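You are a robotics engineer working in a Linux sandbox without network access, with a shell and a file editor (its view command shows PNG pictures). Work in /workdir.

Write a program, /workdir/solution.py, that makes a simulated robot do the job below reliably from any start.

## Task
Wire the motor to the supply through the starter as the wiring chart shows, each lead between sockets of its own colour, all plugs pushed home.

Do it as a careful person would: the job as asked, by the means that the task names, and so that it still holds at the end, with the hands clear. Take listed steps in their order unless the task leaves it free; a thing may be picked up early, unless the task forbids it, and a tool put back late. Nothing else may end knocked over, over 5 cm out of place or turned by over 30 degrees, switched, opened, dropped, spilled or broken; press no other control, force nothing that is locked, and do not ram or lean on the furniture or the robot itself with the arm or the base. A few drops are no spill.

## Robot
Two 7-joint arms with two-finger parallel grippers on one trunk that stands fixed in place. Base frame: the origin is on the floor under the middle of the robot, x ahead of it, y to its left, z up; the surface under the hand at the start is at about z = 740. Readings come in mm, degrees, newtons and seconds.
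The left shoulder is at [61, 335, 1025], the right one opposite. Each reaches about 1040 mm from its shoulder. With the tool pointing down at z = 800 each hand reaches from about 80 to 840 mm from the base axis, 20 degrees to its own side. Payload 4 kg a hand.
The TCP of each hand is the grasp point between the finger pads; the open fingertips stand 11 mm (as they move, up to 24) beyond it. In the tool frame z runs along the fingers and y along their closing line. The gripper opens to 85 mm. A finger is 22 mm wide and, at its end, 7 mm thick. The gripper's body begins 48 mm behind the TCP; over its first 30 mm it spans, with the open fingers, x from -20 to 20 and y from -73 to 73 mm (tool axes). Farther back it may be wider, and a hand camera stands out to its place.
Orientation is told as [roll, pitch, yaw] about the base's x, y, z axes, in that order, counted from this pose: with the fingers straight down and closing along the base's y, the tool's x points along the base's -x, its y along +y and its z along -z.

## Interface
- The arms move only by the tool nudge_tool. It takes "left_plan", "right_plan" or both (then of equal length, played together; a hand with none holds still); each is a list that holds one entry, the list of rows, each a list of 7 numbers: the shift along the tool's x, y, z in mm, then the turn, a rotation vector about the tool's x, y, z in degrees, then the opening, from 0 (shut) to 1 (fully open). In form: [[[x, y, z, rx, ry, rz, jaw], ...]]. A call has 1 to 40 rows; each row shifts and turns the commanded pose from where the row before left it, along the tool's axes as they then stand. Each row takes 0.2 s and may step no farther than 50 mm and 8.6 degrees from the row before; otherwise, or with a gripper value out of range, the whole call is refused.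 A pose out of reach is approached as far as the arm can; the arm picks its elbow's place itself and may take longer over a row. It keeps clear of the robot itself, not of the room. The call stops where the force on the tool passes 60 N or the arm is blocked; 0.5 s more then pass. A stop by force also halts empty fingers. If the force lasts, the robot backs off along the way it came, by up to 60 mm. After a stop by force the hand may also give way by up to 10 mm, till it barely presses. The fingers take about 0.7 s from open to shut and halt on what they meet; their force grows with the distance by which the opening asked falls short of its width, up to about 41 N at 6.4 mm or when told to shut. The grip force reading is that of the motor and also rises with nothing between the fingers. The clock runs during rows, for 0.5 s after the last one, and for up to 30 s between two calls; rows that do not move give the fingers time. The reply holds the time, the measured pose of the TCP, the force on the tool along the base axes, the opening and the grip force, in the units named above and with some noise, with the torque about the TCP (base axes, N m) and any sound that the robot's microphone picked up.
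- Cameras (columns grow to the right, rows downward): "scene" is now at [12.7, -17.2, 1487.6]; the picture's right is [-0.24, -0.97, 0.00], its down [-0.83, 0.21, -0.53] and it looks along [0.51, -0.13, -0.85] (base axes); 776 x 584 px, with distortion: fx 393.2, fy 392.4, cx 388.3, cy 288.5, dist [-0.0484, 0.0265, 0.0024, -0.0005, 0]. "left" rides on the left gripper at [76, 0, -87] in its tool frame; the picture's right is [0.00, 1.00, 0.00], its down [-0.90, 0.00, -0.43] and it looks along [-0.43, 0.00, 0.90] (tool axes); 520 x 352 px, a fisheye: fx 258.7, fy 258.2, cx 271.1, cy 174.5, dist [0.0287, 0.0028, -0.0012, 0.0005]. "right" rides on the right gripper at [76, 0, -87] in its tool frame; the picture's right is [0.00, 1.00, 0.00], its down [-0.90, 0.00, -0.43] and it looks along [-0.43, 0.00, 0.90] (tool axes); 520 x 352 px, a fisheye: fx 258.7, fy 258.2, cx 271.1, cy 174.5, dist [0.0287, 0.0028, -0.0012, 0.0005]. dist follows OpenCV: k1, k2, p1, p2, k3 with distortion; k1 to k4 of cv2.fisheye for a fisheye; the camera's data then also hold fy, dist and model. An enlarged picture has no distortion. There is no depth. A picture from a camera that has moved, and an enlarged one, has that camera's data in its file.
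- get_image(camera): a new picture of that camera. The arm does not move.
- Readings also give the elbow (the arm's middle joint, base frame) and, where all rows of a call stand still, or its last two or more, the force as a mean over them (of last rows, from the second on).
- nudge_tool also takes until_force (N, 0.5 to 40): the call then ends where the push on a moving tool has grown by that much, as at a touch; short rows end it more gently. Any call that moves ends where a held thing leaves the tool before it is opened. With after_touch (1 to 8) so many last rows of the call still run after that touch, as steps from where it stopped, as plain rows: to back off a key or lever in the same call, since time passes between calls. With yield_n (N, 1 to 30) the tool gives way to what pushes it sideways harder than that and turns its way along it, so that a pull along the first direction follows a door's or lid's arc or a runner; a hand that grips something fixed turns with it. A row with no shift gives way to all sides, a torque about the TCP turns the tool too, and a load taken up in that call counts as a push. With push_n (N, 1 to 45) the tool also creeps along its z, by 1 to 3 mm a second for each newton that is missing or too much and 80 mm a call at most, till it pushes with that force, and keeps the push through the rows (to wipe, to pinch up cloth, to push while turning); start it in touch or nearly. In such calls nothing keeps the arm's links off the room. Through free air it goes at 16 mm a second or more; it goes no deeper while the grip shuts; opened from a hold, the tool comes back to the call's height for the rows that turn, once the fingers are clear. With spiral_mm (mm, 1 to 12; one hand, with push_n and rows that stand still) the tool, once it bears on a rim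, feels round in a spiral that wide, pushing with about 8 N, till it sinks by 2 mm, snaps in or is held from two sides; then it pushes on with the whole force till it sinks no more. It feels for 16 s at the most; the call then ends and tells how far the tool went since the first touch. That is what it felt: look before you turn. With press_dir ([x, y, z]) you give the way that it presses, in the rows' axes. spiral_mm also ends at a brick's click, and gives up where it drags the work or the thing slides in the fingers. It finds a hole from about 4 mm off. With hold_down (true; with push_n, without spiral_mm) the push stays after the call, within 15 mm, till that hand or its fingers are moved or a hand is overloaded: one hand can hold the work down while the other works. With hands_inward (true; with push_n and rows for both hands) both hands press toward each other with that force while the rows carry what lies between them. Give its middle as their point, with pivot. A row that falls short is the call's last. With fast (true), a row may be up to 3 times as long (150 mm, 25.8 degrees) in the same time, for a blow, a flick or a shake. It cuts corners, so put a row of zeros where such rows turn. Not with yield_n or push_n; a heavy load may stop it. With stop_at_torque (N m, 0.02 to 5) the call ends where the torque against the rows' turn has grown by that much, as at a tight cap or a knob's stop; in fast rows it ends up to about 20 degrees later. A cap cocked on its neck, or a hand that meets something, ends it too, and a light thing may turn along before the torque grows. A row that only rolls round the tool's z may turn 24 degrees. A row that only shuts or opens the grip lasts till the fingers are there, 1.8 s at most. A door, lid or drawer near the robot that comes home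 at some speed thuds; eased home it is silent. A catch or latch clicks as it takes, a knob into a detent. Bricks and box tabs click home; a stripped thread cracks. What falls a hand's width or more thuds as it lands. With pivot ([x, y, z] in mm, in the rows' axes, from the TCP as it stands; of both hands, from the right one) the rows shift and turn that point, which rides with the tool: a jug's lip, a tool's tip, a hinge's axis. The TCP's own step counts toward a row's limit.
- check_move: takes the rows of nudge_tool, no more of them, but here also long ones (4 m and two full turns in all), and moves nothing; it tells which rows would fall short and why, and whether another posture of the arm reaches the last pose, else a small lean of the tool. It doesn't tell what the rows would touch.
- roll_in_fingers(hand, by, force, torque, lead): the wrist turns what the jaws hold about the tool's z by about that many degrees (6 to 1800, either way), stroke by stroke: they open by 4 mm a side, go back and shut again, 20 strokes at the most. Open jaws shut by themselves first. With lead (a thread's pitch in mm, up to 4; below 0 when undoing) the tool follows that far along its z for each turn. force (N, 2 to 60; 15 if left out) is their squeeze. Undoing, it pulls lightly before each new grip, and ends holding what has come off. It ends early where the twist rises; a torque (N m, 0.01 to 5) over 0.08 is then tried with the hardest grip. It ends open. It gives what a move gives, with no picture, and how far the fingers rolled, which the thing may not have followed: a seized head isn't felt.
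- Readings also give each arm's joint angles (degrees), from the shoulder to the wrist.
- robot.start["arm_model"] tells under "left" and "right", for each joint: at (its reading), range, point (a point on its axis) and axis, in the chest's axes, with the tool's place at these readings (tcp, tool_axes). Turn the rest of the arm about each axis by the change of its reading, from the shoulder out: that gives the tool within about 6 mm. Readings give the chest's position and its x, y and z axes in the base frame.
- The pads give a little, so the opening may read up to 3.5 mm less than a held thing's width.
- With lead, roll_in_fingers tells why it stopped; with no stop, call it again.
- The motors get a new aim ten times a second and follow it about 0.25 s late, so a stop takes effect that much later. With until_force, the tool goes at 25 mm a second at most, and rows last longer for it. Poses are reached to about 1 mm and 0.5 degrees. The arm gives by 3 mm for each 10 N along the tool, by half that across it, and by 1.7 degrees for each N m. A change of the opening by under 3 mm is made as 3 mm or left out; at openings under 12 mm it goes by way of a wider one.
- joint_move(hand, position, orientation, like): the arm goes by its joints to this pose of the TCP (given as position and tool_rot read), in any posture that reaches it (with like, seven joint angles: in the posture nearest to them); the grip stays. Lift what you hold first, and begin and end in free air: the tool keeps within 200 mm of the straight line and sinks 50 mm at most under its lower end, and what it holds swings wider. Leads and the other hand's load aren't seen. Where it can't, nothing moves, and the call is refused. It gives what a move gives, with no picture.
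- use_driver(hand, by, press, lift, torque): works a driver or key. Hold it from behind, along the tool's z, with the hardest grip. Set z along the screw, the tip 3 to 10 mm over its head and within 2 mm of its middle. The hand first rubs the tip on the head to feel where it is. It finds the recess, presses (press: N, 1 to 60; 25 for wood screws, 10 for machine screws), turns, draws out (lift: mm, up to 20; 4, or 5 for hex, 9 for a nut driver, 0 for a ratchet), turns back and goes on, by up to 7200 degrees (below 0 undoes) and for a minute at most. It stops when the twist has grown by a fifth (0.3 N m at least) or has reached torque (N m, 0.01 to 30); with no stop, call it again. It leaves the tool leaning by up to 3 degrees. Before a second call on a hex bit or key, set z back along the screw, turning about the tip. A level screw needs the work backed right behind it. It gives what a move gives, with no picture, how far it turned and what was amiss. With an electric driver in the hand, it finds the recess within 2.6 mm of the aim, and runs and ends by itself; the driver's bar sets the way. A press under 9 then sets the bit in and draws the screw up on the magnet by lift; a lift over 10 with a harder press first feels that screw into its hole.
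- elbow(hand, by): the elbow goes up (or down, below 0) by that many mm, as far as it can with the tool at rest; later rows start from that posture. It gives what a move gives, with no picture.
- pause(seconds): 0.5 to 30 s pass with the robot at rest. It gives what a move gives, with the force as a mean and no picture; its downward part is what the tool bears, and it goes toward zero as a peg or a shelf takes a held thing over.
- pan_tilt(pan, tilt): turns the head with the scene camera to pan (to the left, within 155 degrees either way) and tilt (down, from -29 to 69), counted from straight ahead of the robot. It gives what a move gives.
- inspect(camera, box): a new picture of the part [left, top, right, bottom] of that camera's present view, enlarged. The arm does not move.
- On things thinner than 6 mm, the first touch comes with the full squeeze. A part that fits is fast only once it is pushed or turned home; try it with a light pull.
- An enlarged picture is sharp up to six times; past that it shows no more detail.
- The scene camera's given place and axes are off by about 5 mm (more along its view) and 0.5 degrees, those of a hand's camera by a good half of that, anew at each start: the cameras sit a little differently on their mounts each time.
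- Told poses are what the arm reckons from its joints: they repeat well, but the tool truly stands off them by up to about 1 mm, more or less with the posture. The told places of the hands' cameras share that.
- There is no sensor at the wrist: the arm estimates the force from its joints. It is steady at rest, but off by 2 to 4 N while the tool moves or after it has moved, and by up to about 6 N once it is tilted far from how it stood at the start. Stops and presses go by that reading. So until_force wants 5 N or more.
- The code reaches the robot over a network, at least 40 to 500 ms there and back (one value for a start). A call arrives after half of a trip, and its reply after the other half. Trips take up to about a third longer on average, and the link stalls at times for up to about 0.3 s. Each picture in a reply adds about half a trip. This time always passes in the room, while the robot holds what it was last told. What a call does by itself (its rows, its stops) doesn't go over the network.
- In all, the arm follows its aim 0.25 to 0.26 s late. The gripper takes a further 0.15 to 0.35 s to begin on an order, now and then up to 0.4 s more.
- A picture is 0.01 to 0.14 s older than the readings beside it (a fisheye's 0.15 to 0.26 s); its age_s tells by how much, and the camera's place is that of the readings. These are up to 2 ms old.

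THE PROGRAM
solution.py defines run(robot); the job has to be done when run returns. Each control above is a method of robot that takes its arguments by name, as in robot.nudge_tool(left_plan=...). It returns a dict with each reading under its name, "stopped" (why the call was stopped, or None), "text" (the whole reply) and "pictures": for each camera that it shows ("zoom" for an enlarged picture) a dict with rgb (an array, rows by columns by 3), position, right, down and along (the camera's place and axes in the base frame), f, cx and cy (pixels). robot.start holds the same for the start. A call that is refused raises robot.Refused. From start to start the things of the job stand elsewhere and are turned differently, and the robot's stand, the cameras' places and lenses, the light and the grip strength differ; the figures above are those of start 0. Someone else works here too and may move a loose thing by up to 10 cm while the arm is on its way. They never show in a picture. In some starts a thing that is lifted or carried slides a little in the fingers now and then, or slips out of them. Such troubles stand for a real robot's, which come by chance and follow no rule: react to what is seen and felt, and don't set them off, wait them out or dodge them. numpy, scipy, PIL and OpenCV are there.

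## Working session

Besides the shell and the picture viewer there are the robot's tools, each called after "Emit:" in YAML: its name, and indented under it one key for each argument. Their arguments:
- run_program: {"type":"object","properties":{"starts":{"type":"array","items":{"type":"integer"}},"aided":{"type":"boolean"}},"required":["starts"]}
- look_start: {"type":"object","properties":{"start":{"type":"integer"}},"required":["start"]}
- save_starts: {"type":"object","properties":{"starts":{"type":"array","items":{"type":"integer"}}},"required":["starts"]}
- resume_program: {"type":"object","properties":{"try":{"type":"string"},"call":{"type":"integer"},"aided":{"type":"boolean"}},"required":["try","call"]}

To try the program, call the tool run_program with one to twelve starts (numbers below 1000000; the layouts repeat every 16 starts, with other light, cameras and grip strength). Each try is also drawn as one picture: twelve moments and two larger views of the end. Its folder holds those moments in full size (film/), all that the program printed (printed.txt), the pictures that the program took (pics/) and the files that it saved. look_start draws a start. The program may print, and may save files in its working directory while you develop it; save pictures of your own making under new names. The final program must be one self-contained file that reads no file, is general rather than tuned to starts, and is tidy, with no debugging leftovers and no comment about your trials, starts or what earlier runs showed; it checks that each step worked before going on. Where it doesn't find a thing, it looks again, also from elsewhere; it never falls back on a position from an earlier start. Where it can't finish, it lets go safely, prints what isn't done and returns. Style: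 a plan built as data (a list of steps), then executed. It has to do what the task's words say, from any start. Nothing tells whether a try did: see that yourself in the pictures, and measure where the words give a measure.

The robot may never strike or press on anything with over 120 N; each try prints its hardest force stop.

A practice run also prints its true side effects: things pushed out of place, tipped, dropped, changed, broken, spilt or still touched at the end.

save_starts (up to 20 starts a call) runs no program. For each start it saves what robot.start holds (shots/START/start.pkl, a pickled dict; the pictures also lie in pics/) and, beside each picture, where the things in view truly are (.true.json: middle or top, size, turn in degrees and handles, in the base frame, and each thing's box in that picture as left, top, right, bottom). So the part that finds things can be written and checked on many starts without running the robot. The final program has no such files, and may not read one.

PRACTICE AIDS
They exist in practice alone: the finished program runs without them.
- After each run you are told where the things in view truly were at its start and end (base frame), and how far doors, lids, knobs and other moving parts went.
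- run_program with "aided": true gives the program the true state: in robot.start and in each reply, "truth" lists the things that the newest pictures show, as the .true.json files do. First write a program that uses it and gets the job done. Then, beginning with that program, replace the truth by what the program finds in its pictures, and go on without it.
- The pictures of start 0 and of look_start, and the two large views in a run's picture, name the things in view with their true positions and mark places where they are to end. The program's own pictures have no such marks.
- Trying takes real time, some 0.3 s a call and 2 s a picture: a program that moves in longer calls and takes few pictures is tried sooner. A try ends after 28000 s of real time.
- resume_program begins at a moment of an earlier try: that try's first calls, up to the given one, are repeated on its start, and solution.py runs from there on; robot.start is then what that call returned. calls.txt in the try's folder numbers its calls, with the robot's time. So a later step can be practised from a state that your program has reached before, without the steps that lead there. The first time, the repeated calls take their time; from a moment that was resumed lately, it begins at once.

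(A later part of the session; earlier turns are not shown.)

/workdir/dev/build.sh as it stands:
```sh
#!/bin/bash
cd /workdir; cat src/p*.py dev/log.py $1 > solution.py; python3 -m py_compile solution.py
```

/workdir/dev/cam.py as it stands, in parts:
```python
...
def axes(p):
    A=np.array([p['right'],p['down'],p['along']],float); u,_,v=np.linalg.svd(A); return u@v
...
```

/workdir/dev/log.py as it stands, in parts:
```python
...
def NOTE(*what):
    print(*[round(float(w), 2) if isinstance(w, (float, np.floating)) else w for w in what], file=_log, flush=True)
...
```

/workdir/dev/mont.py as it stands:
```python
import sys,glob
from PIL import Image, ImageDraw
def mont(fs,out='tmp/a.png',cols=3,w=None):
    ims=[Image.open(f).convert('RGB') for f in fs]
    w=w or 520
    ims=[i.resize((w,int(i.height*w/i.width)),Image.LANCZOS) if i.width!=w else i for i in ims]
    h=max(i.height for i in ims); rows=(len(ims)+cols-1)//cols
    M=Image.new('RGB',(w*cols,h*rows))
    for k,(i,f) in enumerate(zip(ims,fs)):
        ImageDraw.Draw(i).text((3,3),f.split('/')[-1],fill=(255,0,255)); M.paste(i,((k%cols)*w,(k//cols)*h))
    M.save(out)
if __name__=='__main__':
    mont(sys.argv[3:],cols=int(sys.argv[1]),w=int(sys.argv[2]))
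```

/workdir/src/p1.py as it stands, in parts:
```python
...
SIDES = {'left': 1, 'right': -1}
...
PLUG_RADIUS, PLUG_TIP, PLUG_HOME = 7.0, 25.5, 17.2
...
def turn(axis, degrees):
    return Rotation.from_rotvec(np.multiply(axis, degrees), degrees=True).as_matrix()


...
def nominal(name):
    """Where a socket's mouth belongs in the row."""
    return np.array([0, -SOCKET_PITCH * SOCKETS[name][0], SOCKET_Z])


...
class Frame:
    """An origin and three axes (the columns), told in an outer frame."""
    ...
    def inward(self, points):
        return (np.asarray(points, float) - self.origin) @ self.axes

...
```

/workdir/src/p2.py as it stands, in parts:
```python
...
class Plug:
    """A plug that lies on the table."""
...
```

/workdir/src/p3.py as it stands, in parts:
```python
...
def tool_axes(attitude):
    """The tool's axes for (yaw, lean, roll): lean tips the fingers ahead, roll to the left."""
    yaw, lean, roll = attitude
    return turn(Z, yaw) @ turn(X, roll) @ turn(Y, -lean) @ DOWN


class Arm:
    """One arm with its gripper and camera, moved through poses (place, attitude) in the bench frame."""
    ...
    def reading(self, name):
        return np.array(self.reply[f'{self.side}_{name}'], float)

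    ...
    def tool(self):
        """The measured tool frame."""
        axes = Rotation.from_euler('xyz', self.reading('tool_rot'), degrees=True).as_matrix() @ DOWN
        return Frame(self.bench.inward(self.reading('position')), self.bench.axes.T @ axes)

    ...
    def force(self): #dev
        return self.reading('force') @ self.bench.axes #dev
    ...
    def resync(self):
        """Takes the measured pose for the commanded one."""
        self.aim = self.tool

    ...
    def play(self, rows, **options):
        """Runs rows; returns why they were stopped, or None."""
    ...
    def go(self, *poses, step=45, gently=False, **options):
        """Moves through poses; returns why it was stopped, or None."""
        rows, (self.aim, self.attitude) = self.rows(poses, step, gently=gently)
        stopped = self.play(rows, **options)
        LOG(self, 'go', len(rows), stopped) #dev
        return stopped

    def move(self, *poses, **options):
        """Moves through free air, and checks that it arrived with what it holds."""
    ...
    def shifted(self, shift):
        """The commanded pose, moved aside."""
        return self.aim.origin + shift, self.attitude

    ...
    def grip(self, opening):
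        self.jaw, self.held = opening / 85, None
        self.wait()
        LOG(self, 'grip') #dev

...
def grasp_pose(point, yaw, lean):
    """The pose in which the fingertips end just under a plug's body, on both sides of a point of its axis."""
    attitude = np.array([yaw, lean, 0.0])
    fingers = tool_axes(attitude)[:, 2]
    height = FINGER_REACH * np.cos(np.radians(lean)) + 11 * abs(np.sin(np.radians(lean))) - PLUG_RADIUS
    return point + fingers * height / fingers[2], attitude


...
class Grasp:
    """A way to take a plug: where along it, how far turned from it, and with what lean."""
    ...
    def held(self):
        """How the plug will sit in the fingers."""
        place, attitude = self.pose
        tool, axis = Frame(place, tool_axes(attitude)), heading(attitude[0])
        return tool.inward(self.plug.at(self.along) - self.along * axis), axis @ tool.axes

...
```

```bash
cd /workdir && grep -E -B1 '^X A (10|12|14) ' runs/019_start13/log.txt | cut -c1-200; sed -n 48,80p runs/019_start13/calls.txt | tr '\n' ';'; echo; grep -A3 -E 'felt' runs/018_start13/log.txt | grep -B1 pushed | grep -v '^--' | sed 's/  */ /g; s/\[ /[/g; s/ \]/]/g' | cut -c1-170 | paste - - | sed 's/ j \[.*\]\(.*\)pushed/ \1/' | head -40
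```

```text
  t108.7 r go 2 [ -33.6 -431.8   64.8] [ 0. 15.  0.] rot [-0.4  0.4 -0. ] e [-2.9  0.  -0.8] F [-8.6 -2.2 -0.2] w 13.6 27.8 j [ -4  63 -55  74  66  60 120]
X A 10 tip [ 7.  -0.1 -1.1] yaw/pitch [ 0.1 -0.4] F [-8.6 -2.2 -0.2]  ["right joints allow a turn about the tool's z of: [360.0, -60.0]"]
  t109.7 r go 2 [ -30.9 -431.9   64.3] [ 0. 15.  0.] rot [-0.3  0.2  0.1] e [-2.2 -0.1 -1.3] F [-7.4 -0.6 -0.6] w 13.6 27.9 j [ -4  64 -55  74  66  60 121]
X A 12 tip [ 9.8 -0.1 -1.4] yaw/pitch [ 0.2 -0.2] F [-7.4 -0.6 -0.6]  ["right joints allow a turn about the tool's z of: [360.0, -50.0]"]
  t110.8 r go 2 [ -29.1 -431.7   64.4] [ 0. 15.  0.] rot [-0.4  0.3  0.1] e [-2.4  0.1 -1.2] F [-7.2 -1.1 -0.9] w 13.6 27.7 j [ -4  64 -55  74  66  60 121]
X A 14 tip [11.5  0.  -1.4] yaw/pitch [ 0.2 -0.3] F [-7.2 -1.1 -0.9]  ["right joints allow a turn about the tool's z of: [360.0, -50.0]"]
48 77.5 s nudge_tool;49 78.8 s nudge_tool;50 80.0 s nudge_tool;51 83.5 s nudge_tool;52 88.1 s nudge_tool;53 91.2 s nudge_tool;54 94.6 s nudge_tool;55 98.3 s nudge_tool;56 99.5 s nudge_tool;57 100.4 s nudge_tool;58 100.5 s inspect;59 102.2 s nudge_tool;60 103.4 s nudge_tool;61 104.5 s nudge_tool;62 105.5 s nudge_tool;63 106.6 s nudge_tool;64 107.6 s nudge_tool;65 108.7 s nudge_tool;66 109.7 s nudge_tool;67 110.8 s nudge_tool;68 111.8 s nudge_tool;69 112.9 s nudge_tool;70 113.9 s nudge_tool;71 115.0 s nudge_tool;72 116.0 s nudge_tool;73 117.1 s nudge_tool;74 118.1 s nudge_tool;75 119.2 s nudge_tool;76 122.0 s nudge_tool;77 123.3 s nudge_tool;78 124.1 s nudge_tool;79 124.2 s inspect;80 126.1 s nudge_tool;
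 t136.3 r go 11 [-21.5 -395.9 65.1] [0. 12.7 0.] e [-9.4 0.7 -1.9] F [-18.4 -2.1 3.1] w 13.6 27.4  heard: snap	  [17.6 0.6 -1.2]
 t179.8 r go 11 [-24.2 -539.5 66.4] [0. 13.6 0.] e [-11.7 0.1 -1.6] F [-25.3 -2.2 2.2] w 13.1 27.6  heard: snap	  [15.4 -0. -0.8]
 t271.6 r go 11 [-19.7 -431.5 67.] [0. 7.9 0.] e [-10.3 0.2 -3.4] F [-18.9 -3.1 -0.8] w 13.1 27.8  heard: snap	  [16.6 0.2 -2.8]
 t355.4 r go 12 [-22.1 -575.9 67.6] [0. 6.2 0.] e [-12.5 0.3 -5.] F [-18.4 -0.6 -2.] w 13.1 28.1 	  [14.2 0.2 -4.6]
 t444.5 r go 13 [-15.9 -575.8 67.5] [0. 6. 0.] e [-7.6 0.1 -4.3] F [-15.8 -0.9 -4.2] w 13.1 28.0 	  [19.2 0.2 -3.8]
 t501.5 r go 12 [-18.1 -575.6 69.2] [0. 5.9 0.] e [-8.4 0.3 -3.2] F [-17.1 -1.1 -1.9] w 13.1 27.8 	  [18.4 0.3 -2.6]
 t592.1 r go 12 [-18.8 -575.8 68.1] [0. 6.3 0.] e [-9.9 0.4 -4.5] F [-19.1 -0.6 -0.7] w 13.1 27.8 	  [17.1 0.4 -3.8]
 t681.2 r go 12 [-23.2 -575.7 69.] [0. 6.2 0.] e [-13.9 0.1 -3.2] F [-27.5 -3.8 3.3] w 13.1 28.0 	  [12.8 0.2 -3.]
 t768.9 r go 12 [-27. -575.7 68.] [0. 7.3 0.] e [-11.7 -0. -4.6] F [-23. -2.5 -0.9] w 13.1 27.6 	  [15. -0. -4.4]
 t856.8 r go 11 [-29.4 -575.2 69.7] [0. 7.5 0.] e [-13.5 0.8 -3.1] F [-30.4 -1.9 1.5] w 13.1 28.2 	  [13.2 0.5 -3.]
 t945.4 r go 12 [-17.3 -576. 67.7] [0. 6.6 0.] e [-9. -0.1 -4.2] F [-19.9 -0.4 -0.1] w 13.1 27.9 	  [18. -0. -3.5]
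 t1000.8 r go 11 [-27.3 -575.6 70.2] [0. 14.8 0.] e [-15.1 0.8 -3.] F [-28.6 -0.1 1.7] w 13.1 27.9 	  [11.6 0.7 -2.8]
 t1055.3 r go 13 [-25.9 -575.7 67.2] [0. 8.5 0.] e [-11.7 0.1 -3.9] F [-24.6 -0.2 0.7] w 13.1 27.8  heard: snap	  [15.2 -0. -3.5]
 t1144.9 r go 11 [-21.8 -467.8 65.6] [0. 13.2 0.] e [-10.9 -0.1 -2.] F [-20. -2.5 2.7] w 13.6 27.5  heard: snap	  [16.1 -0.3 -1.4]
 t1188.4 r go 11 [-22.2 -611.6 66.2] [0. 13.1 0.] e [-10.6 0.5 -0.5] F [-22.8 0.4 4.1] w 13.1 27.7  heard: snap	  [16.5 0.4 0.3]
 t1271.0 l go 11 [-21.4 -217.1 66.] [0. 13.6 0.] e [-9.8 -1.1 -1.9] F [-20.3 4.6 4.8] w 13.6 27.6  heard: snap	  [17.2 -1. -1.3]
 t1307.9 l go 11 [-21.4 -0.7 65.9] [0. 13.3 0.] e [-9.4 -0.1 -0.8] F [-21.2 1.2 4.2] w 13.1 27.4  heard: snap	  [17.9 -0.2 0.2]
 t1364.2 r go 12 [-22.2 -288.1 66.1] [0. 12.8 0.] e [-10.9 0.4 -0.7] F [-22.5 -2.6 4.2] w 13.1 27.6  heard: snap	  [16.2 0.6 0.1]
 t1404.0 l go 11 [-22.4 -72.8 66.] [0. 13.4 0.] e [-9.7 -0.3 -2.3] F [-21.1 1.5 2.] w 13.1 26.2  heard: snap	  [17.5 -0.3 -1.4]
 t1451.7 l go 11 [-21.9 -108.9 65.3] [0. 13.6 0.] e [-9.4 -0.7 -2.7] F [-18.2 1.4 4.4] w 13.6 28.0  heard: snap	  [17.6 -0.7 -2.1]
 t1503.6 r go 12 [-21.4 -323.9 66.4] [0. 13.2 0.] e [-11.7 0.8 -1.9] F [-22.1 -1.6 1.] w 13.1 27.8  heard: snap	  [15.3 1. -1.3]
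 t1551.5 l go 11 [-21.4 -252.9 65.7] [0. 13.4 0.] e [-10.3 -0.5 -1.8] F [-20.2 3.1 4.] w 13.6 27.4  heard: snap	  [16.7 -0.5 -1.2]
 t1588.4 l go 11 [-13.6 -36.5 65.9] [0. 12.4 0.] e [-9. -0.5 -2.5] F [-21.4 1.7 4.1] w 13.1 27.7  heard: snap	  [18.1 -0.6 -1.6]
 t1681.4 l go 11 [-23. -144.9 66.] [0. 14.3 0.] e [-10.6 -0.4 -0.3] F [-22.2 3.5 6.7] w 13.1 28.1  heard: snap	  [16.6 -0.1 0.5]
 t1725.2 r go 11 [-21.9 -359.4 67.3] [0. 8.8 0.] e [-8. 0.1 -4.1] F [-17.4 -4.7 -3.7] w 13.1 27.6  heard: snap	  [18.9 -0.1 -3.6]
```

```bash
cd /workdir && cat > dev/e2.py <<'E'
def rep(arm, mouth, *what):
    ax = arm.tool.axes @ arm.held[1]
    NOTE('X', *what, 'tip', arm.tip - mouth, 'yaw/pitch', np.degrees(np.arcsin(ax[1:])), 'F', arm.force, 'T', arm.reading('torque').round(2).tolist(), 'SNAP' if arm.snapped else '', 'pop' if 'pop' in arm.reply['text'] else ''); sn = arm.snapped; arm.snapped = False
    return sn
def bare_arm(robot, side, origin, yaw):
    arm = Arm.__new__(Arm); arm.robot, arm.side, arm.sign = robot, side, SIDES[side]
    arm.bench = Frame(np.array(origin), turn(Z, yaw)); arm.reply = robot.start; arm.jaw = 0; arm.snapped = arm.resting = False
    arm.resync(); arm.attitude = np.array([0, 15., 0]); return arm
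def posed(arm, mouth, depth, dy=0, dz=0, yaw=0, pitch=0, roll=0):
    middle, axis = arm.held
    att = np.array([yaw, 15 + pitch, roll])
    return mouth + [depth, dy, dz] + 12 * X * 0 - tool_axes(att) @ (middle + PLUG_TIP * axis), att
def run(robot):
    arm = bare_arm(robot, 'right', [713.7, 301.9, 739.7], 0.04)
    g = Grasp(arm, Plug('', np.array([0, 0, 7.]), 0, 1)); arm.held = g.held
    mouth = nominal('4') + [0, 0.8, 0.0]
    rep(arm, mouth, 'start')
    for kw in ({}, dict(dz=3), dict(dz=-3), dict(dy=3), dict(dy=-3), dict(pitch=-3), dict(pitch=3), dict(yaw=2), dict(yaw=-2), dict(roll=8), dict(roll=-8)):
        arm.go(posed(arm, mouth, 25), step=2); sn = rep(arm, mouth, 'push')
        if not sn and kw:
            arm.go(posed(arm, mouth, 25, **kw), step=2); rep(arm, mouth, '   ', kw)
            arm.go(posed(arm, mouth, 25), step=2); rep(arm, mouth, '    back')
        arm.go(posed(arm, mouth, -1), step=3); rep(arm, mouth, '    drawn')
        arm.go(posed(arm, mouth, 8), step=3)
    arm.go(posed(arm, mouth, 14), step=3); arm.grip(24); arm.go(arm.shifted(80 * Z))
E
dev/build.sh dev/e2.py
```

```text
(no output)
```

Emit:
resume_program:
  try: "019_start13"
  call: 67

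```text
start 13: the program ran to its end; ended at 205 s after 56 calls; force stops 0; side effects: none; picture: runs/020_start13/film.png
truly, at the start (base frame, mm): yellow lead middle [567.0, 40.0, 743.0]; yellow plug middle [684.0, 50.0, 747.0], turned -96.0 degrees; yellow plug middle [679.0, 5.0, 747.0], turned -96.0 degrees; green lead middle [593.0, 417.0, 743.0]; green plug middle [709.0, 402.0, 747.0], turned -108.0 degrees; green plug middle [695.0, 359.0, 747.0], turned -108.0 degrees; red lead middle [537.0, -119.0, 743.0]; red plug middle [653.0, -118.0, 747.0], turned -98.0 degrees; red plug middle [646.0, -162.0, 747.0], turned -103.0 degrees; blue lead middle [508.0, 264.0, 743.0]; blue plug middle [625.0, 274.0, 747.0], turned -96.0 degrees; blue plug middle [620.0, 229.0, 747.0], turned -96.0 degrees; black lead middle [440.0, -292.0, 743.0]; black plug middle [556.0, -304.0, 747.0], turned -107.0 degrees; black plug middle [542.0, -348.0, 747.0], turned -107.0 degrees; yellow lead middle [542.0, -205.0, 743.0]
truly, at the end (base frame, mm): yellow lead middle [567.0, 40.0, 743.0]; yellow plug middle [684.0, 50.0, 747.0], turned -96.0 degrees; yellow plug middle [679.0, 5.0, 747.0], turned -96.0 degrees; green lead middle [593.0, 417.0, 743.0]; green plug middle [709.0, 402.0, 747.0], turned -108.0 degrees; green plug middle [695.0, 359.0, 747.0], turned -108.0 degrees; red lead middle [536.0, -120.0, 743.0]; red plug middle [653.0, -118.0, 747.0], turned -98.0 degrees; red plug middle [646.0, -164.0, 747.0], turned -101.0 degrees; blue lead middle [508.0, 264.0, 743.0]; blue plug middle [625.0, 274.0, 747.0], turned -96.0 degrees; blue plug middle [620.0, 229.0, 747.0], turned -96.0 degrees; black lead middle [440.0, -292.0, 743.0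]; black plug middle [556.0, -305.0, 747.0], turned -108.0 degrees; black plug middle [542.0, -348.0, 747.0], turned -107.0 degrees; yellow lead middle [542.0, -205.0, 743.0]
```

```bash
cd /workdir && d=$(ls -d runs/* | tail -1); echo $d; grep -E '^X' $d/log.txt | sed 's/  */ /g; s/\[ /[/g; s/ \]/]/g' | cut -c1-160
```

```text
runs/020_start13
X start tip [12. -0.7 0.9] yaw/pitch [0.1 -0.3] F [-7.2 -1.1 -0.9] T [0.14, -0.06, -0.1] 
X push tip [14.8 -0.4 -0.4] yaw/pitch [-0.2 -1.4] F [-27.2 -6.3 6.2] T [0.06, 0.3, -0.05] 
X drawn tip [1.2 0.1 0.4] yaw/pitch [-0.3 0.2] F [-0.6 0.8 -1.] T [0.2, -0.14, -0.06] 
X push tip [16. -0.5 0.4] yaw/pitch [-0.2 -0.9] F [-24.3 -4.4 6.1] T [-0.13, 0.15, -0.36] 
X {'dz': 3} tip [16.2 -0.6 0.2] yaw/pitch [-0.3 -1.1] F [-23.4 -4. 3.8] T [-0.11, 0.19, -0.35] 
X back tip [16.2 -0.5 0.2] yaw/pitch [-0.2 -1.] F [-24.3 -4.5 6.3] T [-0.13, 0.2, -0.31] 
X drawn tip [1.2 -0.1 0.5] yaw/pitch [-0.2 0.3] F [0.2 2.4 -0.6] T [-0.23, 0.03, -0.18] 
X push tip [16.5 -0.4 0.4] yaw/pitch [-0.2 -0.8] F [-24.3 -3.7 7.6] T [-0.27, 0.08, -0.29] 
X {'dz': -3} tip [16.8 -0.3 0.1] yaw/pitch [-0.3 -0.8] F [-26.7 -4.5 12.] T [-0.29, 0.1, -0.29] 
X back tip [16.8 -0.3 0.] yaw/pitch [-0.3 -0.7] F [-23.7 -3.6 7.6] T [-0.28, 0.03, -0.3] 
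X drawn tip [0.9 0.2 -0.1] yaw/pitch [-0.2 0.3] F [1.2 -0.7 -0.1] T [0.32, 0.21, 0.12] 
X push tip [16.3 -0.5 -0.6] yaw/pitch [-0.3 -0.8] F [-24.2 -6.2 7.4] T [0.11, 0.06, -0.1] 
X {'dy': 3} tip [16.3 -0.5 -0.7] yaw/pitch [-0.4 -0.9] F [-24.9 -9.6 8.] T [0.05, 0.02, -0.14] 
X back tip [16.4 -0.5 -0.7] yaw/pitch [-0.3 -0.9] F [-25. -6.5 7.4] T [0.09, 0.01, -0.16] 
X drawn tip [1.3 0.1 -1.5] yaw/pitch [-0.3 0.2] F [1.6 -0.2 -1.1] T [0.23, 0.29, -0.03] 
X push tip [16.3 -0.3 -0.8] yaw/pitch [-0.3 -0.9] F [-23.1 -6.6 7.4] T [0.03, 0.23, -0.06] 
X {'dy': -3} tip [16.5 -0.3 -0.7] yaw/pitch [-0.1 -0.8] F [-22.5 -4.5 6.9] T [0.05, 0.26, -0.04] 
X back tip [16.5 -0.2 -0.8] yaw/pitch [-0.1 -0.9] F [-23.6 -6.8 7.6] T [0.05, 0.26, -0.04] 
X drawn tip [1.5 0.1 -1.7] yaw/pitch [-0.2 0.3] F [1.4 -0.7 -0.7] T [0.33, 0.19, 0.06] 
X push tip [16. -0.3 -1.2] yaw/pitch [-0.3 -0.8] F [-25.7 -5.2 8.7] T [0.04, -0.23, -0.12] 
X {'pitch': -3} tip [17.3 -0.4 -2.] yaw/pitch [-0.4 -3.8] F [-23.2 -6. 6.] T [-0.14, -0.07, -0.21] 
X back tip [18.5 -0.5 -0.9] yaw/pitch [-0.4 -0.8] F [-17.1 -3.8 6.4] T [0.04, 0.39, -0.12] 
X drawn tip [1.5 0.5 -2.4] yaw/pitch [-0.3 0.4] F [0.9 -0.2 -1.7] T [0.14, 0.11, 0.09] 
X push tip [11.6 1.4 -8.1] yaw/pitch [-0.1 -1.6] F [-29.6 -4.9 1.1] T [0.04, 0.23, -0.01] 
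X {'pitch': 3} tip [13.6 1.2 -9.7] yaw/pitch [-0. 1.6] F [-23.8 -3.3 0.8] T [0.1, 0.3, -0.04] 
X back tip [13.6 1.4 -10.5] yaw/pitch [0.1 -1.3] F [-22.1 -2.8 -3.] T [0.13, 0.25, -0.03] 
X drawn tip [1.2 0.3 -2.4] yaw/pitch [-0.1 0.1] F [1.8 0.9 -1.] T [0.16, 0.3, -0.1] 
X push tip [18.4 -0.4 -6.3] yaw/pitch [-0.2 -0.9] F [-16.7 -3.3 1.6] T [0.04, 0.06, -0.15] 
X {'yaw': 2} tip [18.6 0.6 -6.2] yaw/pitch [1.4 -0.8] F [-17. -2. 0.2] T [0.11, 0.26, -0.43] 
X back tip [18.7 -0.4 -6.4] yaw/pitch [0. -0.9] F [-14.8 -4. 0.9] T [0.07, 0.29, 0.11] 
X drawn tip [1.9 0.4 -3.3] yaw/pitch [-0.2 0.4] F [0.7 -1.6 0.5] T [0.53, 0.14, 0.09] 
X push tip [18.7 -0.3 -5.8] yaw/pitch [-0.1 -0.6] F [-17. -5.4 3.1] T [0.2, 0.19, 0.0] 
X {'yaw': -2} tip [18.8 -1.1 -5.9] yaw/pitch [-2. -0.7] F [-17.7 -7.3 2.5] T [0.15, 0.09, 0.1] 
X back tip [19. -0.2 -5.9] yaw/pitch [-0.8 -0.7] F [-17.6 -5.1 2.7] T [0.11, 0.01, -0.19] 
X drawn tip [1.4 -0. -3.9] yaw/pitch [-0.4 0.3] F [2.1 0.5 -0.7] T [0.19, 0.4, -0.03] 
X push tip [19.1 -0.2 -5.3] yaw/pitch [-0.5 -0.6] F [-17.9 -3.7 4.8] T [-0.04, -0.04, -0.11] 
X {'roll': 8} tip [19.8 0.2 -6.] yaw/pitch [0.1 -0.7] F [-14.7 -2.8 3.7] T [-0.21, 0.26, 0.11] 
X back tip [20. 0. -6.2] yaw/pitch [-0.4 -0.7] F [-13. -3.8 2.5] T [0.29, 0.51, -0.14] 
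X drawn tip [1.4 -0.2 -4.6] yaw/pitch [-0.2 0.5] F [1. 0.7 -0.3] T [0.05, 0.33, -0.03] 
X push tip [20.1 -0.2 -5.8] yaw/pitch [-0.3 -0.4] F [-16.3 -4.6 4.4] T [0.07, -0.02, -0.12] 
X {'roll': -8} tip [20.6 -0.8 -6.3] yaw/pitch [-0.8 -0.6] F [-11.7 -6.7 3.3] T [0.65, 0.45, -0.26] 
X back tip [21.1 -0.5 -6.6] yaw/pitch [-0.1 -0.4] F [-10.3 -2.9 2.3] T [-0.13, 0.44, -0.16] 
X drawn tip [1.2 0.3 -5.3] yaw/pitch [-0.1 0.3] F [2.1 0.1 -1.2] T [0.23, 0.29, -0.02] 
```

```bash
cd /workdir && grep -A22 'sight 2 ' runs/018_start2/log.txt | head -26 | sed 's/  */ /g; s/\[ /[/g; s/ \]/]/g; s/stopped in row.*got/STOP/' | cut -c1-190; grep -E '^pick (right|left) green' runs/018_start13/log.txt | head -3; grep -E '^pick|^X out' runs/019_start13/log.txt | head -1; python3 dev/mont.py 6 250 runs/019_start13/00[2-9]_held.jpg runs/019_start13/01[0-2]_held.jpg runs/018_start13/011_held.jpg
```

```text
 sight 2 0.01 [0. 0.8 1.3]
 t185.2 l go 4 [-44.6 -396.4 66.] [0. 12.8 0.] e [0.1 -0.4 0.2] F [0.7 1.2 -2.8] w 13.7 28.5 j [29 69 -53 54 63 72 105]
 t188.2 l go 12 [-35.8 -396.4 66.] [0. 12.8 0.] e [-2.1 -0.4 0.2] F [-2.6 2.5 -1.4] w 13.7 28.5 j [29 70 -53 52 63 73 107]
 felt (0, 0) [4.8 -0.5 0.1]
 t191.0 l go 11 [-28.3 -396.7 65.6] [0. 12.8 0.] e [-15.1 -0.7 -1.7] F [-23.2 10.1 2.7] w 13.7 28.6 j [30 71 -53 47 62 75 111]
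 pushed [12. -0.6 -1.]
 t193.0 l go 7 [-81.1 -396.5 63.9] [0. 12.8 0.] e [-0.4 0.3 -0.6] F [1.2 1.3 -0.4] w 13.3 28.9 j [29 67 -53 62 64 70 99]
 fit [-0.4 0.1 0.3 -0.1 0.]
saved 8 held
 sight 2 0.01 [0. 1.1 1.]
 t195.6 l go 4 [-44.6 -396.1 65.7] [0. 13.1 0.] e [-0.2 -0.3 0.3] F [0.7 2.5 -1.3] w 13.3 29.0 j [29 69 -53 55 63 72 105]
 t198.6 l go 12 [-35.5 -396.5 65.6] [0. 13.1 0.] e [-2.1 -0.7 0.2] F [-3.8 3.5 -3.6] w 13.3 28.1 j [29 70 -53 52 63 72 107]
 felt (0, 0) [4.8 -0.6 0.]
 t201.4 l go 11 [-27.8 -396.9 65.5] [0. 13.1 0.] e [-14.9 -1.1 -1.4] F [-24.9 10.7 0.1] w 13.7 28.1 j [30 71 -53 47 62 75 111]
 pushed [12.1 -1. -0.8]
 t202.8 l go 4 [-24.4 -396.4 64.5] [0. 13.1 0.] e [3.8 -0.6 -0.9] F [6.6 -1.9 -5.8] w 13.3 29.2 j [29 70 -52 51 63 72 108] heard: snap
 t204.4 l grip [-24.3 -396.4 64.7] [0. 13.1 0.] e [3.9 -0.6 -0.7] F [0.7 1.9 -1.3] w 24.2 0.1 j [29 70 -52 50 63 72 109]
 t205.8 l go 4 [-38.5 -396.6 110.1] [0. 13.1 0.] e [-3.7 -0.4 1.6] F [1.8 0.7 -1.8] w 24.2 0.0 j [30 66 -53 50 60 76 109]
 t206.6 l go 1 [-32.5 -396.2 125.8] [0. 10. 0.] e [-3.5 -0.2 0.8] F [0.8 1.2 -0.4] w 24.2 0.1 j [31 67 -54 42 57 81 115]
 fit [-0.7 0.6 -0. 0.1 -0.1]
saved 9 held
 gap 2 [0.7 -0.6 0.] 0.02
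 t213.4 l rest [-134.6 227. 380.4] [20. 20. 0.] e [0. 0. 0.] F [0.9 0.2 -1.9] w 24.2 0.0 j [-82 29 -96 91 40 76 145]
saved 10 map
survey {'2': 1.0, 'U': 1.0} 14 red -29 -837 -7 1.00; red -21 172 0 1.00; red -54 120 -48 1.00; red -25 -771 -10 1.00; yel -88 -295 10 1.00; yel -97 -250 10 1.00; gre -140 -7 -28 1.00; gre -1
CONNECT ('2', 'U') []
pick right green [-144.7 -200.9    7. ] 21.38 -11.0 0.0 15 0.25
pick right green [-164.3 -595.6    7. ] -85.25 -4.0 0.0 15 10.4
pick right green [-211.7 -582.3    7. ] -61.78 -11.0 0.0 15 3.95
pick right green [-144.  -201.3    7. ] 21.32 -11.0 0.0 15 0.25
```

View /workdir/tmp/a.png

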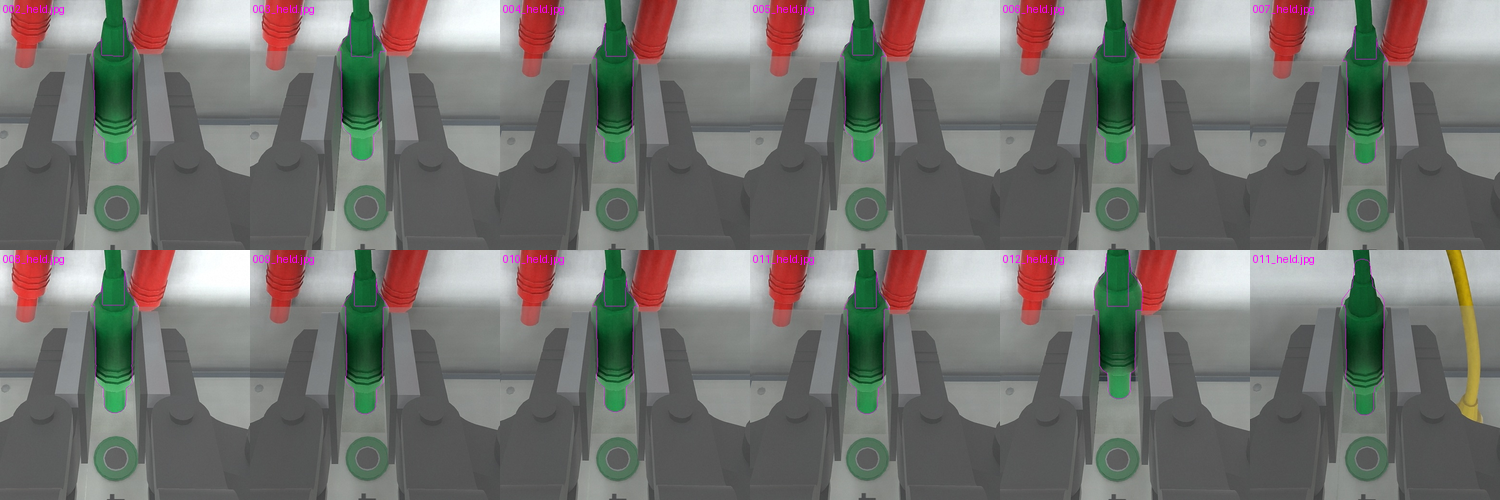

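```bash
cd /workdir && python3 - <<'E'
s=open('dev/e2.py').read()
s=s[:s.index('def run')]
open('dev/ex.py','w').write(s)
open('dev/e2.py','w').write(s+'''
def run(robot):
    arm = bare_arm(robot, 'right', [713.7, 301.9, 739.7], 0.04)
    g = Grasp(arm, Plug('', np.array([0, 0, 7.]), 0, 1)); arm.held = g.held
    mouth = nominal('4') + [0, 0.1, 0.9]
    rep(arm, mouth, 'start')
    d = np.zeros(2)
    for depth in (18, 18, 18, 21, 21, 24, 24, 24, 27, 27):
        arm.go(posed(arm, mouth, depth, *d), step=2)
        if rep(arm, mouth, 'push', depth, d): break
        d += 0.8 * (arm.force[1:] - [-0.5, -0.7])
    arm.go(posed(arm, mouth, 14), step=3); rep(arm, mouth, 'relaxed')
    arm.go(posed(arm, mouth, 5), step=3); rep(arm, mouth, 'drawn')
    arm.go(posed(arm, mouth, 10), step=3); rep(arm, mouth, 'in')
    for f in (12, 18, 24):
        arm.play([[0.0] * 7] * 10, push_n=f, yield_n=1.5, press_dir=[float(v) for v in arm.tool.axes[0]]); arm.resync(); sn = rep(arm, mouth, 'yield', f)
        NOTE('X', arm.reply['stopped'])
        if sn: break
    arm.go(posed(arm, mouth, 14), step=3); rep(arm, mouth, 'relaxed')
    arm.grip(24); arm.go(arm.shifted(80 * Z))
''')
E
dev/build.sh dev/e2.py
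```

```text
(no output)
```

Emit:
resume_program:
  try: "019_start13"
  call: 67

```text
start 13: the program ran to its end; ended at 137 s after 19 calls; force stops 0; side effects: none; picture: runs/021_start13/film.png
truly, at the start (base frame, mm): yellow lead middle [567.0, 40.0, 743.0]; yellow plug middle [684.0, 50.0, 747.0], turned -96.0 degrees; yellow plug middle [679.0, 5.0, 747.0], turned -96.0 degrees; green lead middle [593.0, 417.0, 743.0]; green plug middle [709.0, 402.0, 747.0], turned -108.0 degrees; green plug middle [695.0, 359.0, 747.0], turned -108.0 degrees; red lead middle [537.0, -119.0, 743.0]; red plug middle [653.0, -118.0, 747.0], turned -98.0 degrees; red plug middle [646.0, -162.0, 747.0], turned -103.0 degrees; blue lead middle [508.0, 264.0, 743.0]; blue plug middle [625.0, 274.0, 747.0], turned -96.0 degrees; blue plug middle [620.0, 229.0, 747.0], turned -96.0 degrees; black lead middle [440.0, -292.0, 743.0]; black plug middle [556.0, -304.0, 747.0], turned -107.0 degrees; black plug middle [542.0, -348.0, 747.0], turned -107.0 degrees; yellow lead middle [542.0, -205.0, 743.0]
truly, at the end (base frame, mm): yellow lead middle [567.0, 40.0, 743.0]; yellow plug middle [684.0, 50.0, 747.0], turned -96.0 degrees; yellow plug middle [679.0, 5.0, 747.0], turned -96.0 degrees; green lead middle [593.0, 417.0, 743.0]; green plug middle [709.0, 402.0, 747.0], turned -108.0 degrees; green plug middle [695.0, 359.0, 747.0], turned -108.0 degrees; red lead middle [537.0, -119.0, 743.0]; red plug middle [653.0, -118.0, 747.0], turned -98.0 degrees; red plug middle [646.0, -162.0, 747.0], turned -103.0 degrees; blue lead middle [508.0, 264.0, 743.0]; blue plug middle [625.0, 274.0, 747.0], turned -96.0 degrees; blue plug middle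 [620.0, 229.0, 747.0], turned -96.0 degrees; black lead middle [440.0, -292.0, 743.0]; black plug middle [556.0, -305.0, 747.0], turned -108.0 degrees; black plug middle [542.0, -348.0, 747.0], turned -107.0 degrees; yellow lead middle [542.0, -205.0, 743.0]
```

```bash
cd /workdir && d=$(ls -d runs/* | tail -1); echo $d; grep -E '^X' $d/log.txt | sed 's/  */ /g; s/\[ /[/g; s/ \]/]/g' | cut -c1-200
```

```text
runs/021_start13
X start tip [12. 0. 0.] yaw/pitch [0.1 -0.3] F [-7.2 -1.1 -0.9] T [0.14, -0.06, -0.1] 
X push 18 [0. 0.] tip [13.3 0.1 -0.4] yaw/pitch [-0.2 -0.7] F [-15.3 -2.5 2.] T [0.1, 0.17, -0.13] 
X push 18 [-1.6 2.2] tip [13.4 0.1 -0.3] yaw/pitch [0. -0.9] F [-15.3 -0.3 -0.5] T [0.06, 0.21, -0.1] 
X push 18 [-1.4 2.3] tip [13.4 0. -0.3] yaw/pitch [-0.1 -0.9] F [-15.1 -0.2 -0.5] T [0.07, 0.21, -0.1] 
X push 21 [-1.2 2.5] tip [14.2 -0. -0.7] yaw/pitch [-0.1 -1.1] F [-19.2 -2.3 1.1] T [0.13, 0.22, -0.16] 
X push 21 [-2.6 3.9] tip [14.4 0. -0.6] yaw/pitch [0.1 -1.2] F [-15.7 0.3 -2.5] T [0.19, 0.24, -0.06] 
X push 24 [-2. 2.5] tip [15. 0.2 -0.8] yaw/pitch [0.1 -1.3] F [-21.7 -1.9 1.4] T [0.2, 0.34, -0.1] 
X push 24 [-3.1 4.2] tip [15.3 0.1 -0.8] yaw/pitch [0.1 -1.4] F [-21. -0.4 -1.2] T [0.2, 0.38, -0.07] 
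X push 24 [-3. 3.8] tip [15.3 0. -0.8] yaw/pitch [0.2 -1.4] F [-20.9 -0.4 -1.1] T [0.19, 0.39, -0.06] 
X push 27 [-2.9 3.4] tip [18.4 0.3 -0.4] yaw/pitch [0.2 -1.5] F [-19.9 0.1 0.2] T [0.14, 0.45, 0.04] 
X push 27 [-2.4 4.2] tip [19.4 -0. -0.6] yaw/pitch [0.1 -1.3] F [-18.4 0.1 -0.5] T [0.12, 0.42, 0.02] SNAP 
X relaxed tip [19.4 0. 0.2] yaw/pitch [-0.2 0.2] F [3.2 1.9 -3.3] T [0.09, 0.18, 0.01] 
X drawn tip [16.5 -0. 2.] yaw/pitch [-0.2 1.2] F [15.9 4.1 -4.7] T [0.15, -0.09, 0.11] 
X in tip [16.1 0. 2.] yaw/pitch [-0.1 0.8] F [3.9 1.7 -2.] T [0.1, -0.08, 0.0] 
X yield 12 tip [16.4 -0.2 1.2] yaw/pitch [-0.8 -1.] F [-14. -0.9 2.1] T [0.24, -0.13, -0.09] 
X None
X yield 18 tip [16.5 -0.1 1.] yaw/pitch [-0.8 -1.5] F [-16.8 -1.3 0.5] T [0.21, 0.0, -0.11] 
X None
X yield 24 tip [18.3 0. 0.5] yaw/pitch [-0.7 -2.2] F [-22.8 -1.3 1.2] T [0.22, 0.07, -0.05] 
X None
X relaxed tip [18.7 0.1 0.9] yaw/pitch [0.2 -0.2] F [-14.7 0.6 0.7] T [0.15, 0.45, -0.02] 
```

```bash
cd /workdir && cat dev/ex.py > dev/e2.py && cat >> dev/e2.py <<'E'
def run(robot):
    arm = bare_arm(robot, 'right', [713.7, 301.9, 739.7], 0.04)
    g = Grasp(arm, Plug('', np.array([0, 0, 7.]), 0, 1)); arm.held = held = g.held
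    mouth = nominal('4') + [0, 0.1, 0.9]
    rep(arm, mouth, 'start')
    arm.go(posed(arm, mouth, 12), step=2); rep(arm, mouth, 'relaxed')
    arm.grip(22); arm.resync()
    place, att = grasp_pose(nominal('4') + (12 - PLUG_TIP - 42) * X, 0, 0)
    arm.move((place, att), step=5); arm.grip(8.5)
    arm.held = arm.tool.inward(nominal('4') + (12 - PLUG_TIP - 5) * X), X @ arm.tool.axes
    rep(arm, mouth, 'behind', arm.reading('width'))
    arm.go(arm.shifted(12 * X), step=1, until_force=5); rep(arm, mouth, 'touch', arm.reading('width'))
    for f in (16, 22, 28, 34, 40):
        arm.play([[0.0] * 6 + [arm.jaw]] * 8, push_n=f, yield_n=1.5, press_dir=[float(v) for v in arm.tool.axes[0]]); arm.resync(); sn = rep(arm, mouth, 'yield', f, arm.reading('width'), arm.reply['stopped'])
        if sn: break
    arm.go(arm.shifted(-3 * X), step=3); rep(arm, mouth, 'relaxed')
    arm.grip(24); arm.go(arm.shifted(80 * Z))
E
dev/build.sh dev/e2.py
```

```text
(no output)
```

Emit:
resume_program:
  try: "019_start13"
  call: 67

```text
start 13: the program ran to its end; ended at 129 s after 11 calls; force stops 0; side effects: none; picture: runs/022_start13/film.png
truly, at the start (base frame, mm): yellow lead middle [567.0, 40.0, 743.0]; yellow plug middle [684.0, 50.0, 747.0], turned -96.0 degrees; yellow plug middle [679.0, 5.0, 747.0], turned -96.0 degrees; green lead middle [593.0, 417.0, 743.0]; green plug middle [709.0, 402.0, 747.0], turned -108.0 degrees; green plug middle [695.0, 359.0, 747.0], turned -108.0 degrees; red lead middle [537.0, -119.0, 743.0]; red plug middle [653.0, -118.0, 747.0], turned -98.0 degrees; red plug middle [646.0, -162.0, 747.0], turned -103.0 degrees; blue lead middle [508.0, 264.0, 743.0]; blue plug middle [625.0, 274.0, 747.0], turned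 -96.0 degrees; blue plug middle [620.0, 229.0, 747.0], turned -96.0 degrees; black lead middle [440.0, -292.0, 743.0]; black plug middle [556.0, -304.0, 747.0], turned -107.0 degrees; black plug middle [542.0, -348.0, 747.0], turned -107.0 degrees; yellow lead middle [542.0, -205.0, 743.0]
truly, at the end (base frame, mm): yellow lead middle [567.0, 40.0, 743.0]; yellow plug middle [684.0, 50.0, 747.0], turned -96.0 degrees; yellow plug middle [679.0, 5.0, 747.0], turned -96.0 degrees; green lead middle [593.0, 417.0, 743.0]; green plug middle [709.0, 402.0, 747.0], turned -108.0 degrees; green plug middle [695.0, 359.0, 747.0], turned -108.0 degrees; red lead middle [537.0, -119.0, 743.0]; red plug middle [653.0, -118.0, 747.0], turned -98.0 degrees; red plug middle [646.0, -162.0, 747.0], turned -103.0 degrees; blue lead middle [508.0, 264.0, 743.0]; blue plug middle [625.0, 274.0, 747.0], turned -96.0 degrees; blue plug middle [620.0, 229.0, 747.0], turned -96.0 degrees; black lead middle [440.0, -292.0, 743.0]; black plug middle [556.0, -305.0, 747.0], turned -108.0 degrees; black plug middle [542.0, -348.0, 747.0], turned -107.0 degrees; yellow lead middle [542.0, -205.0, 743.0]
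```

```bash
cd /workdir && d=$(ls -d runs/* | tail -1); echo $d; grep -E '^X' $d/log.txt | sed 's/  */ /g; s/\[ /[/g; s/ \]/]/g' | cut -c1-200
cat dev/ex.py > dev/e2.py && cat >> dev/e2.py <<'E'
def run(robot):
    arm = bare_arm(robot, 'right', [713.7, 301.9, 739.7], 0.04)
    g = Grasp(arm, Plug('', np.array([0, 0, 7.]), 0, 1)); arm.held = held = g.held
    mouth = nominal('4') + [0, 0.1, 0.9]
    rep(arm, mouth, 'start')
    for f in (16, 20, 24, 28):
        arm.play([[0.0] * 6 + [arm.jaw]] * 8, push_n=f, yield_n=1.5, press_dir=[float(v) for v in arm.tool.axes[0]]); arm.resync(); sn = rep(arm, mouth, 'yield', f, arm.reading('width'), arm.reply['stopped'])
        if sn: break
    arm.go(arm.shifted(0 * X), step=3); rep(arm, mouth, 'relaxed')
    arm.grip(24); arm.go(arm.shifted(80 * Z))
E
dev/build.sh dev/e2.py
```

```text
runs/022_start13
X start tip [12. 0. 0.] yaw/pitch [0.1 -0.3] F [-7.2 -1.1 -0.9] T [0.14, -0.06, -0.1] 
X relaxed tip [12.1 -0. 0.1] yaw/pitch [-0.2 -0.1] F [-8.1 -0.8 -1.] T [0.17, 0.05, -0.09] 
X behind 8.8 tip [7. -0.1 -0.9] yaw/pitch [0. -0.] F [-0.5 0.6 -0.1] T [0.17, -0.08, -0.1] 
X touch 8.8 tip [9.2 0.1 -1.7] yaw/pitch [0.1 -0.4] F [-1.3 0. -0.5] T [0.19, -0.07, 0.02] 
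X yield 16 8.8 None tip [10.8 0.7 -3.3] yaw/pitch [-0. -2.] F [-16.8 -1. 2.4] T [0.06, 0.19, -0.08] 
X yield 22 8.8 None tip [11.8 0.5 -5.1] yaw/pitch [-0.1 -4.3] F [-21.5 -1.7 1.9] T [0.0, 0.24, -0.11] 
X yield 28 8.8 None tip [16. -0.4 -5.2] yaw/pitch [-0. -5.9] F [-28.2 -1.4 1.3] T [0.02, 0.14, -0.05] SNAP 
X relaxed tip [16.2 -0.1 -0.6] yaw/pitch [0.3 -0.5] F [-21.9 0.2 -2.1] T [0.07, 0.48, -0.04] 
```

Emit:
resume_program:
  try: "019_start13"
  call: 67

```text
start 13: the program ran to its end; ended at 124 s after 7 calls; force stops 0; side effects: none; picture: runs/023_start13/film.png
truly, at the start (base frame, mm): yellow lead middle [567.0, 40.0, 743.0]; yellow plug middle [684.0, 50.0, 747.0], turned -96.0 degrees; yellow plug middle [679.0, 5.0, 747.0], turned -96.0 degrees; green lead middle [593.0, 417.0, 743.0]; green plug middle [709.0, 402.0, 747.0], turned -108.0 degrees; green plug middle [695.0, 359.0, 747.0], turned -108.0 degrees; red lead middle [537.0, -119.0, 743.0]; red plug middle [653.0, -118.0, 747.0], turned -98.0 degrees; red plug middle [646.0, -162.0, 747.0], turned -103.0 degrees; blue lead middle [508.0, 264.0, 743.0]; blue plug middle [625.0, 274.0, 747.0], turned -96.0 degrees; blue plug middle [620.0, 229.0, 747.0], turned -96.0 degrees; black lead middle [440.0, -292.0, 743.0]; black plug middle [556.0, -304.0, 747.0], turned -107.0 degrees; black plug middle [542.0, -348.0, 747.0], turned -107.0 degrees; yellow lead middle [542.0, -205.0, 743.0]
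truly, at the end (base frame, mm): yellow lead middle [567.0, 40.0, 743.0]; yellow plug middle [684.0, 50.0, 747.0], turned -96.0 degrees; yellow plug middle [679.0, 5.0, 747.0], turned -96.0 degrees; green lead middle [593.0, 417.0, 743.0]; green plug middle [709.0, 402.0, 747.0], turned -108.0 degrees; green plug middle [695.0, 359.0, 747.0], turned -108.0 degrees; red lead middle [537.0, -119.0, 743.0]; red plug middle [653.0, -118.0, 747.0], turned -98.0 degrees; red plug middle [646.0, -162.0, 747.0], turned -103.0 degrees; blue lead middle [508.0, 264.0, 743.0]; blue plug middle [625.0, 274.0, 747.0], turned -96.0 degrees; blue plug middle [620.0, 229.0, 747.0], turned -96.0 degrees; black lead middle [440.0, -292.0, 743.0]; black plug middle [556.0, -305.0, 747.0], turned -108.0 degrees; black plug middle [542.0, -348.0, 747.0], turned -107.0 degrees; yellow lead middle [542.0, -205.0, 743.0]
```

```bash
cd /workdir && d=$(ls -d runs/* | tail -1); echo $d; grep -E '^X' $d/log.txt | sed 's/  */ /g; s/\[ /[/g; s/ \]/]/g' | cut -c1-200; tail -4 $d/log.txt | cut -c1-200
```

```text
runs/023_start13
X start tip [12. 0. 0.] yaw/pitch [0.1 -0.3] F [-7.2 -1.1 -0.9] T [0.14, -0.06, -0.1] 
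X yield 16 13.6 None tip [13.4 0.1 -0.5] yaw/pitch [0. -1.3] F [-14.4 -0.1 0.5] T [0.04, -0.01, -0.16] 
X yield 20 13.6 None tip [14.5 0. -0.8] yaw/pitch [0.2 -2.4] F [-19.5 0. 1.2] T [-0.11, 0.16, -0.2] 
X yield 24 13.6 None tip [15.3 0.1 -1.] yaw/pitch [0.1 -2.7] F [-23.6 0.4 0.8] T [-0.11, 0.19, -0.16] 
X yield 28 13.6 None tip [20.5 0.3 -1.1] yaw/pitch [0.2 -3.6] F [-27. 1. 0.9] T [-0.01, 0.31, -0.17] SNAP 
X relaxed tip [23.3 0.3 1.2] yaw/pitch [0.1 0.3] F [-21. 1.7 0.3] T [-0.01, 0.53, -0.01] 
  t120.6 r go 1 [ -18.1 -431.8   64.9] [ 0. 15.  0.] rot [ 0.3 -0.3  0.1] e [ 1.5 -0.2 -0.5] F [-21.    1.7   0.3] w 13.1 27.6 j [ -4  64 -54  72  65  60 123]
X relaxed tip [23.3  0.3  1.2] yaw/pitch [0.1 0.3] F [-21.    1.7   0.3] T [-0.01, 0.53, -0.01]  
  t122.2 r grip [ -18.  -431.9   65. ] [ 0. 15.  0.] rot [ 0.3 -0.2  0.1] e [ 1.6 -0.3 -0.4] F [-0.8  0.8  1.8] w 24.0 0.1 j [ -4  64 -54  72  65  60 123]
  t123.5 r go 2 [  -7.9 -436.1  150.5] [ 0. 15.  0.] rot [ 0.3 -2.1 -0.4] e [11.7 -4.5  5.1] F [-0.1  1.7  0.1] w 24.0 0.0 j [ -4  58 -57  67  60  66 127]
```

```bash
cd /workdir && grep -E '^calib|rest' runs/019_start20/log.txt | cut -c1-220; grep -c . runs/019_start20/log.txt; grep -E 'check' runs/019_start20/log.txt | cut -c1-250 | head
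```

```text
  t3.7 l rest [ 479.8  480.5 1119.9] [20. 20.  0.] rot [0. 0. 0.] e [0. 0. 0.] F [ 0.5  0.9 -0.2] w 85.2 0.0 j [-82  28 -95  91  39  75 146]
  t8.5 r rest [ 479.8 -480.  1119.8] [-20.  20.   0.] rot [0. 0. 0.] e [0. 0. 0.] F [-0.3 -0.2  0.5] w 85.2 0.1 j [-82  28 -95  91  39  75 145]
  t36.1 r rest [ -91.1 -733.5  379.3] [-20.  20.   0.] rot [0. 0. 0.] e [0. 0. 0.] F [-0.2 -2.3 -0.7] w 85.2 0.1 j [-82  28 -96  91  40  75 145]
calib right [11, 10, 11, 8, 10] [565.2 252.3 740. ] -0.15 [-0.   1.2 -5.9 -0.3 -0.3 -0.3] [ 2.   2.6  4.9 -0.5  0.  -0.2]
  t58.6 l rest [-86.  227.7 380.5] [20. 20.  0.] rot [0. 0. 0.] e [0. 0. 0.] F [0.7 0.9 0.2] w 85.2 0.0 j [-82  28 -96  91  39  75 146]
calib left [9, 7, 10, 10, 8] [564.  252.4 740. ] 0.02 [-0.4 -3.1 -1.3  0.1 -0.   0.2] [ 3.2  2.5  4.7 -0.6 -0.1 -0.4]
29
  check left 13 every row is in reach
```

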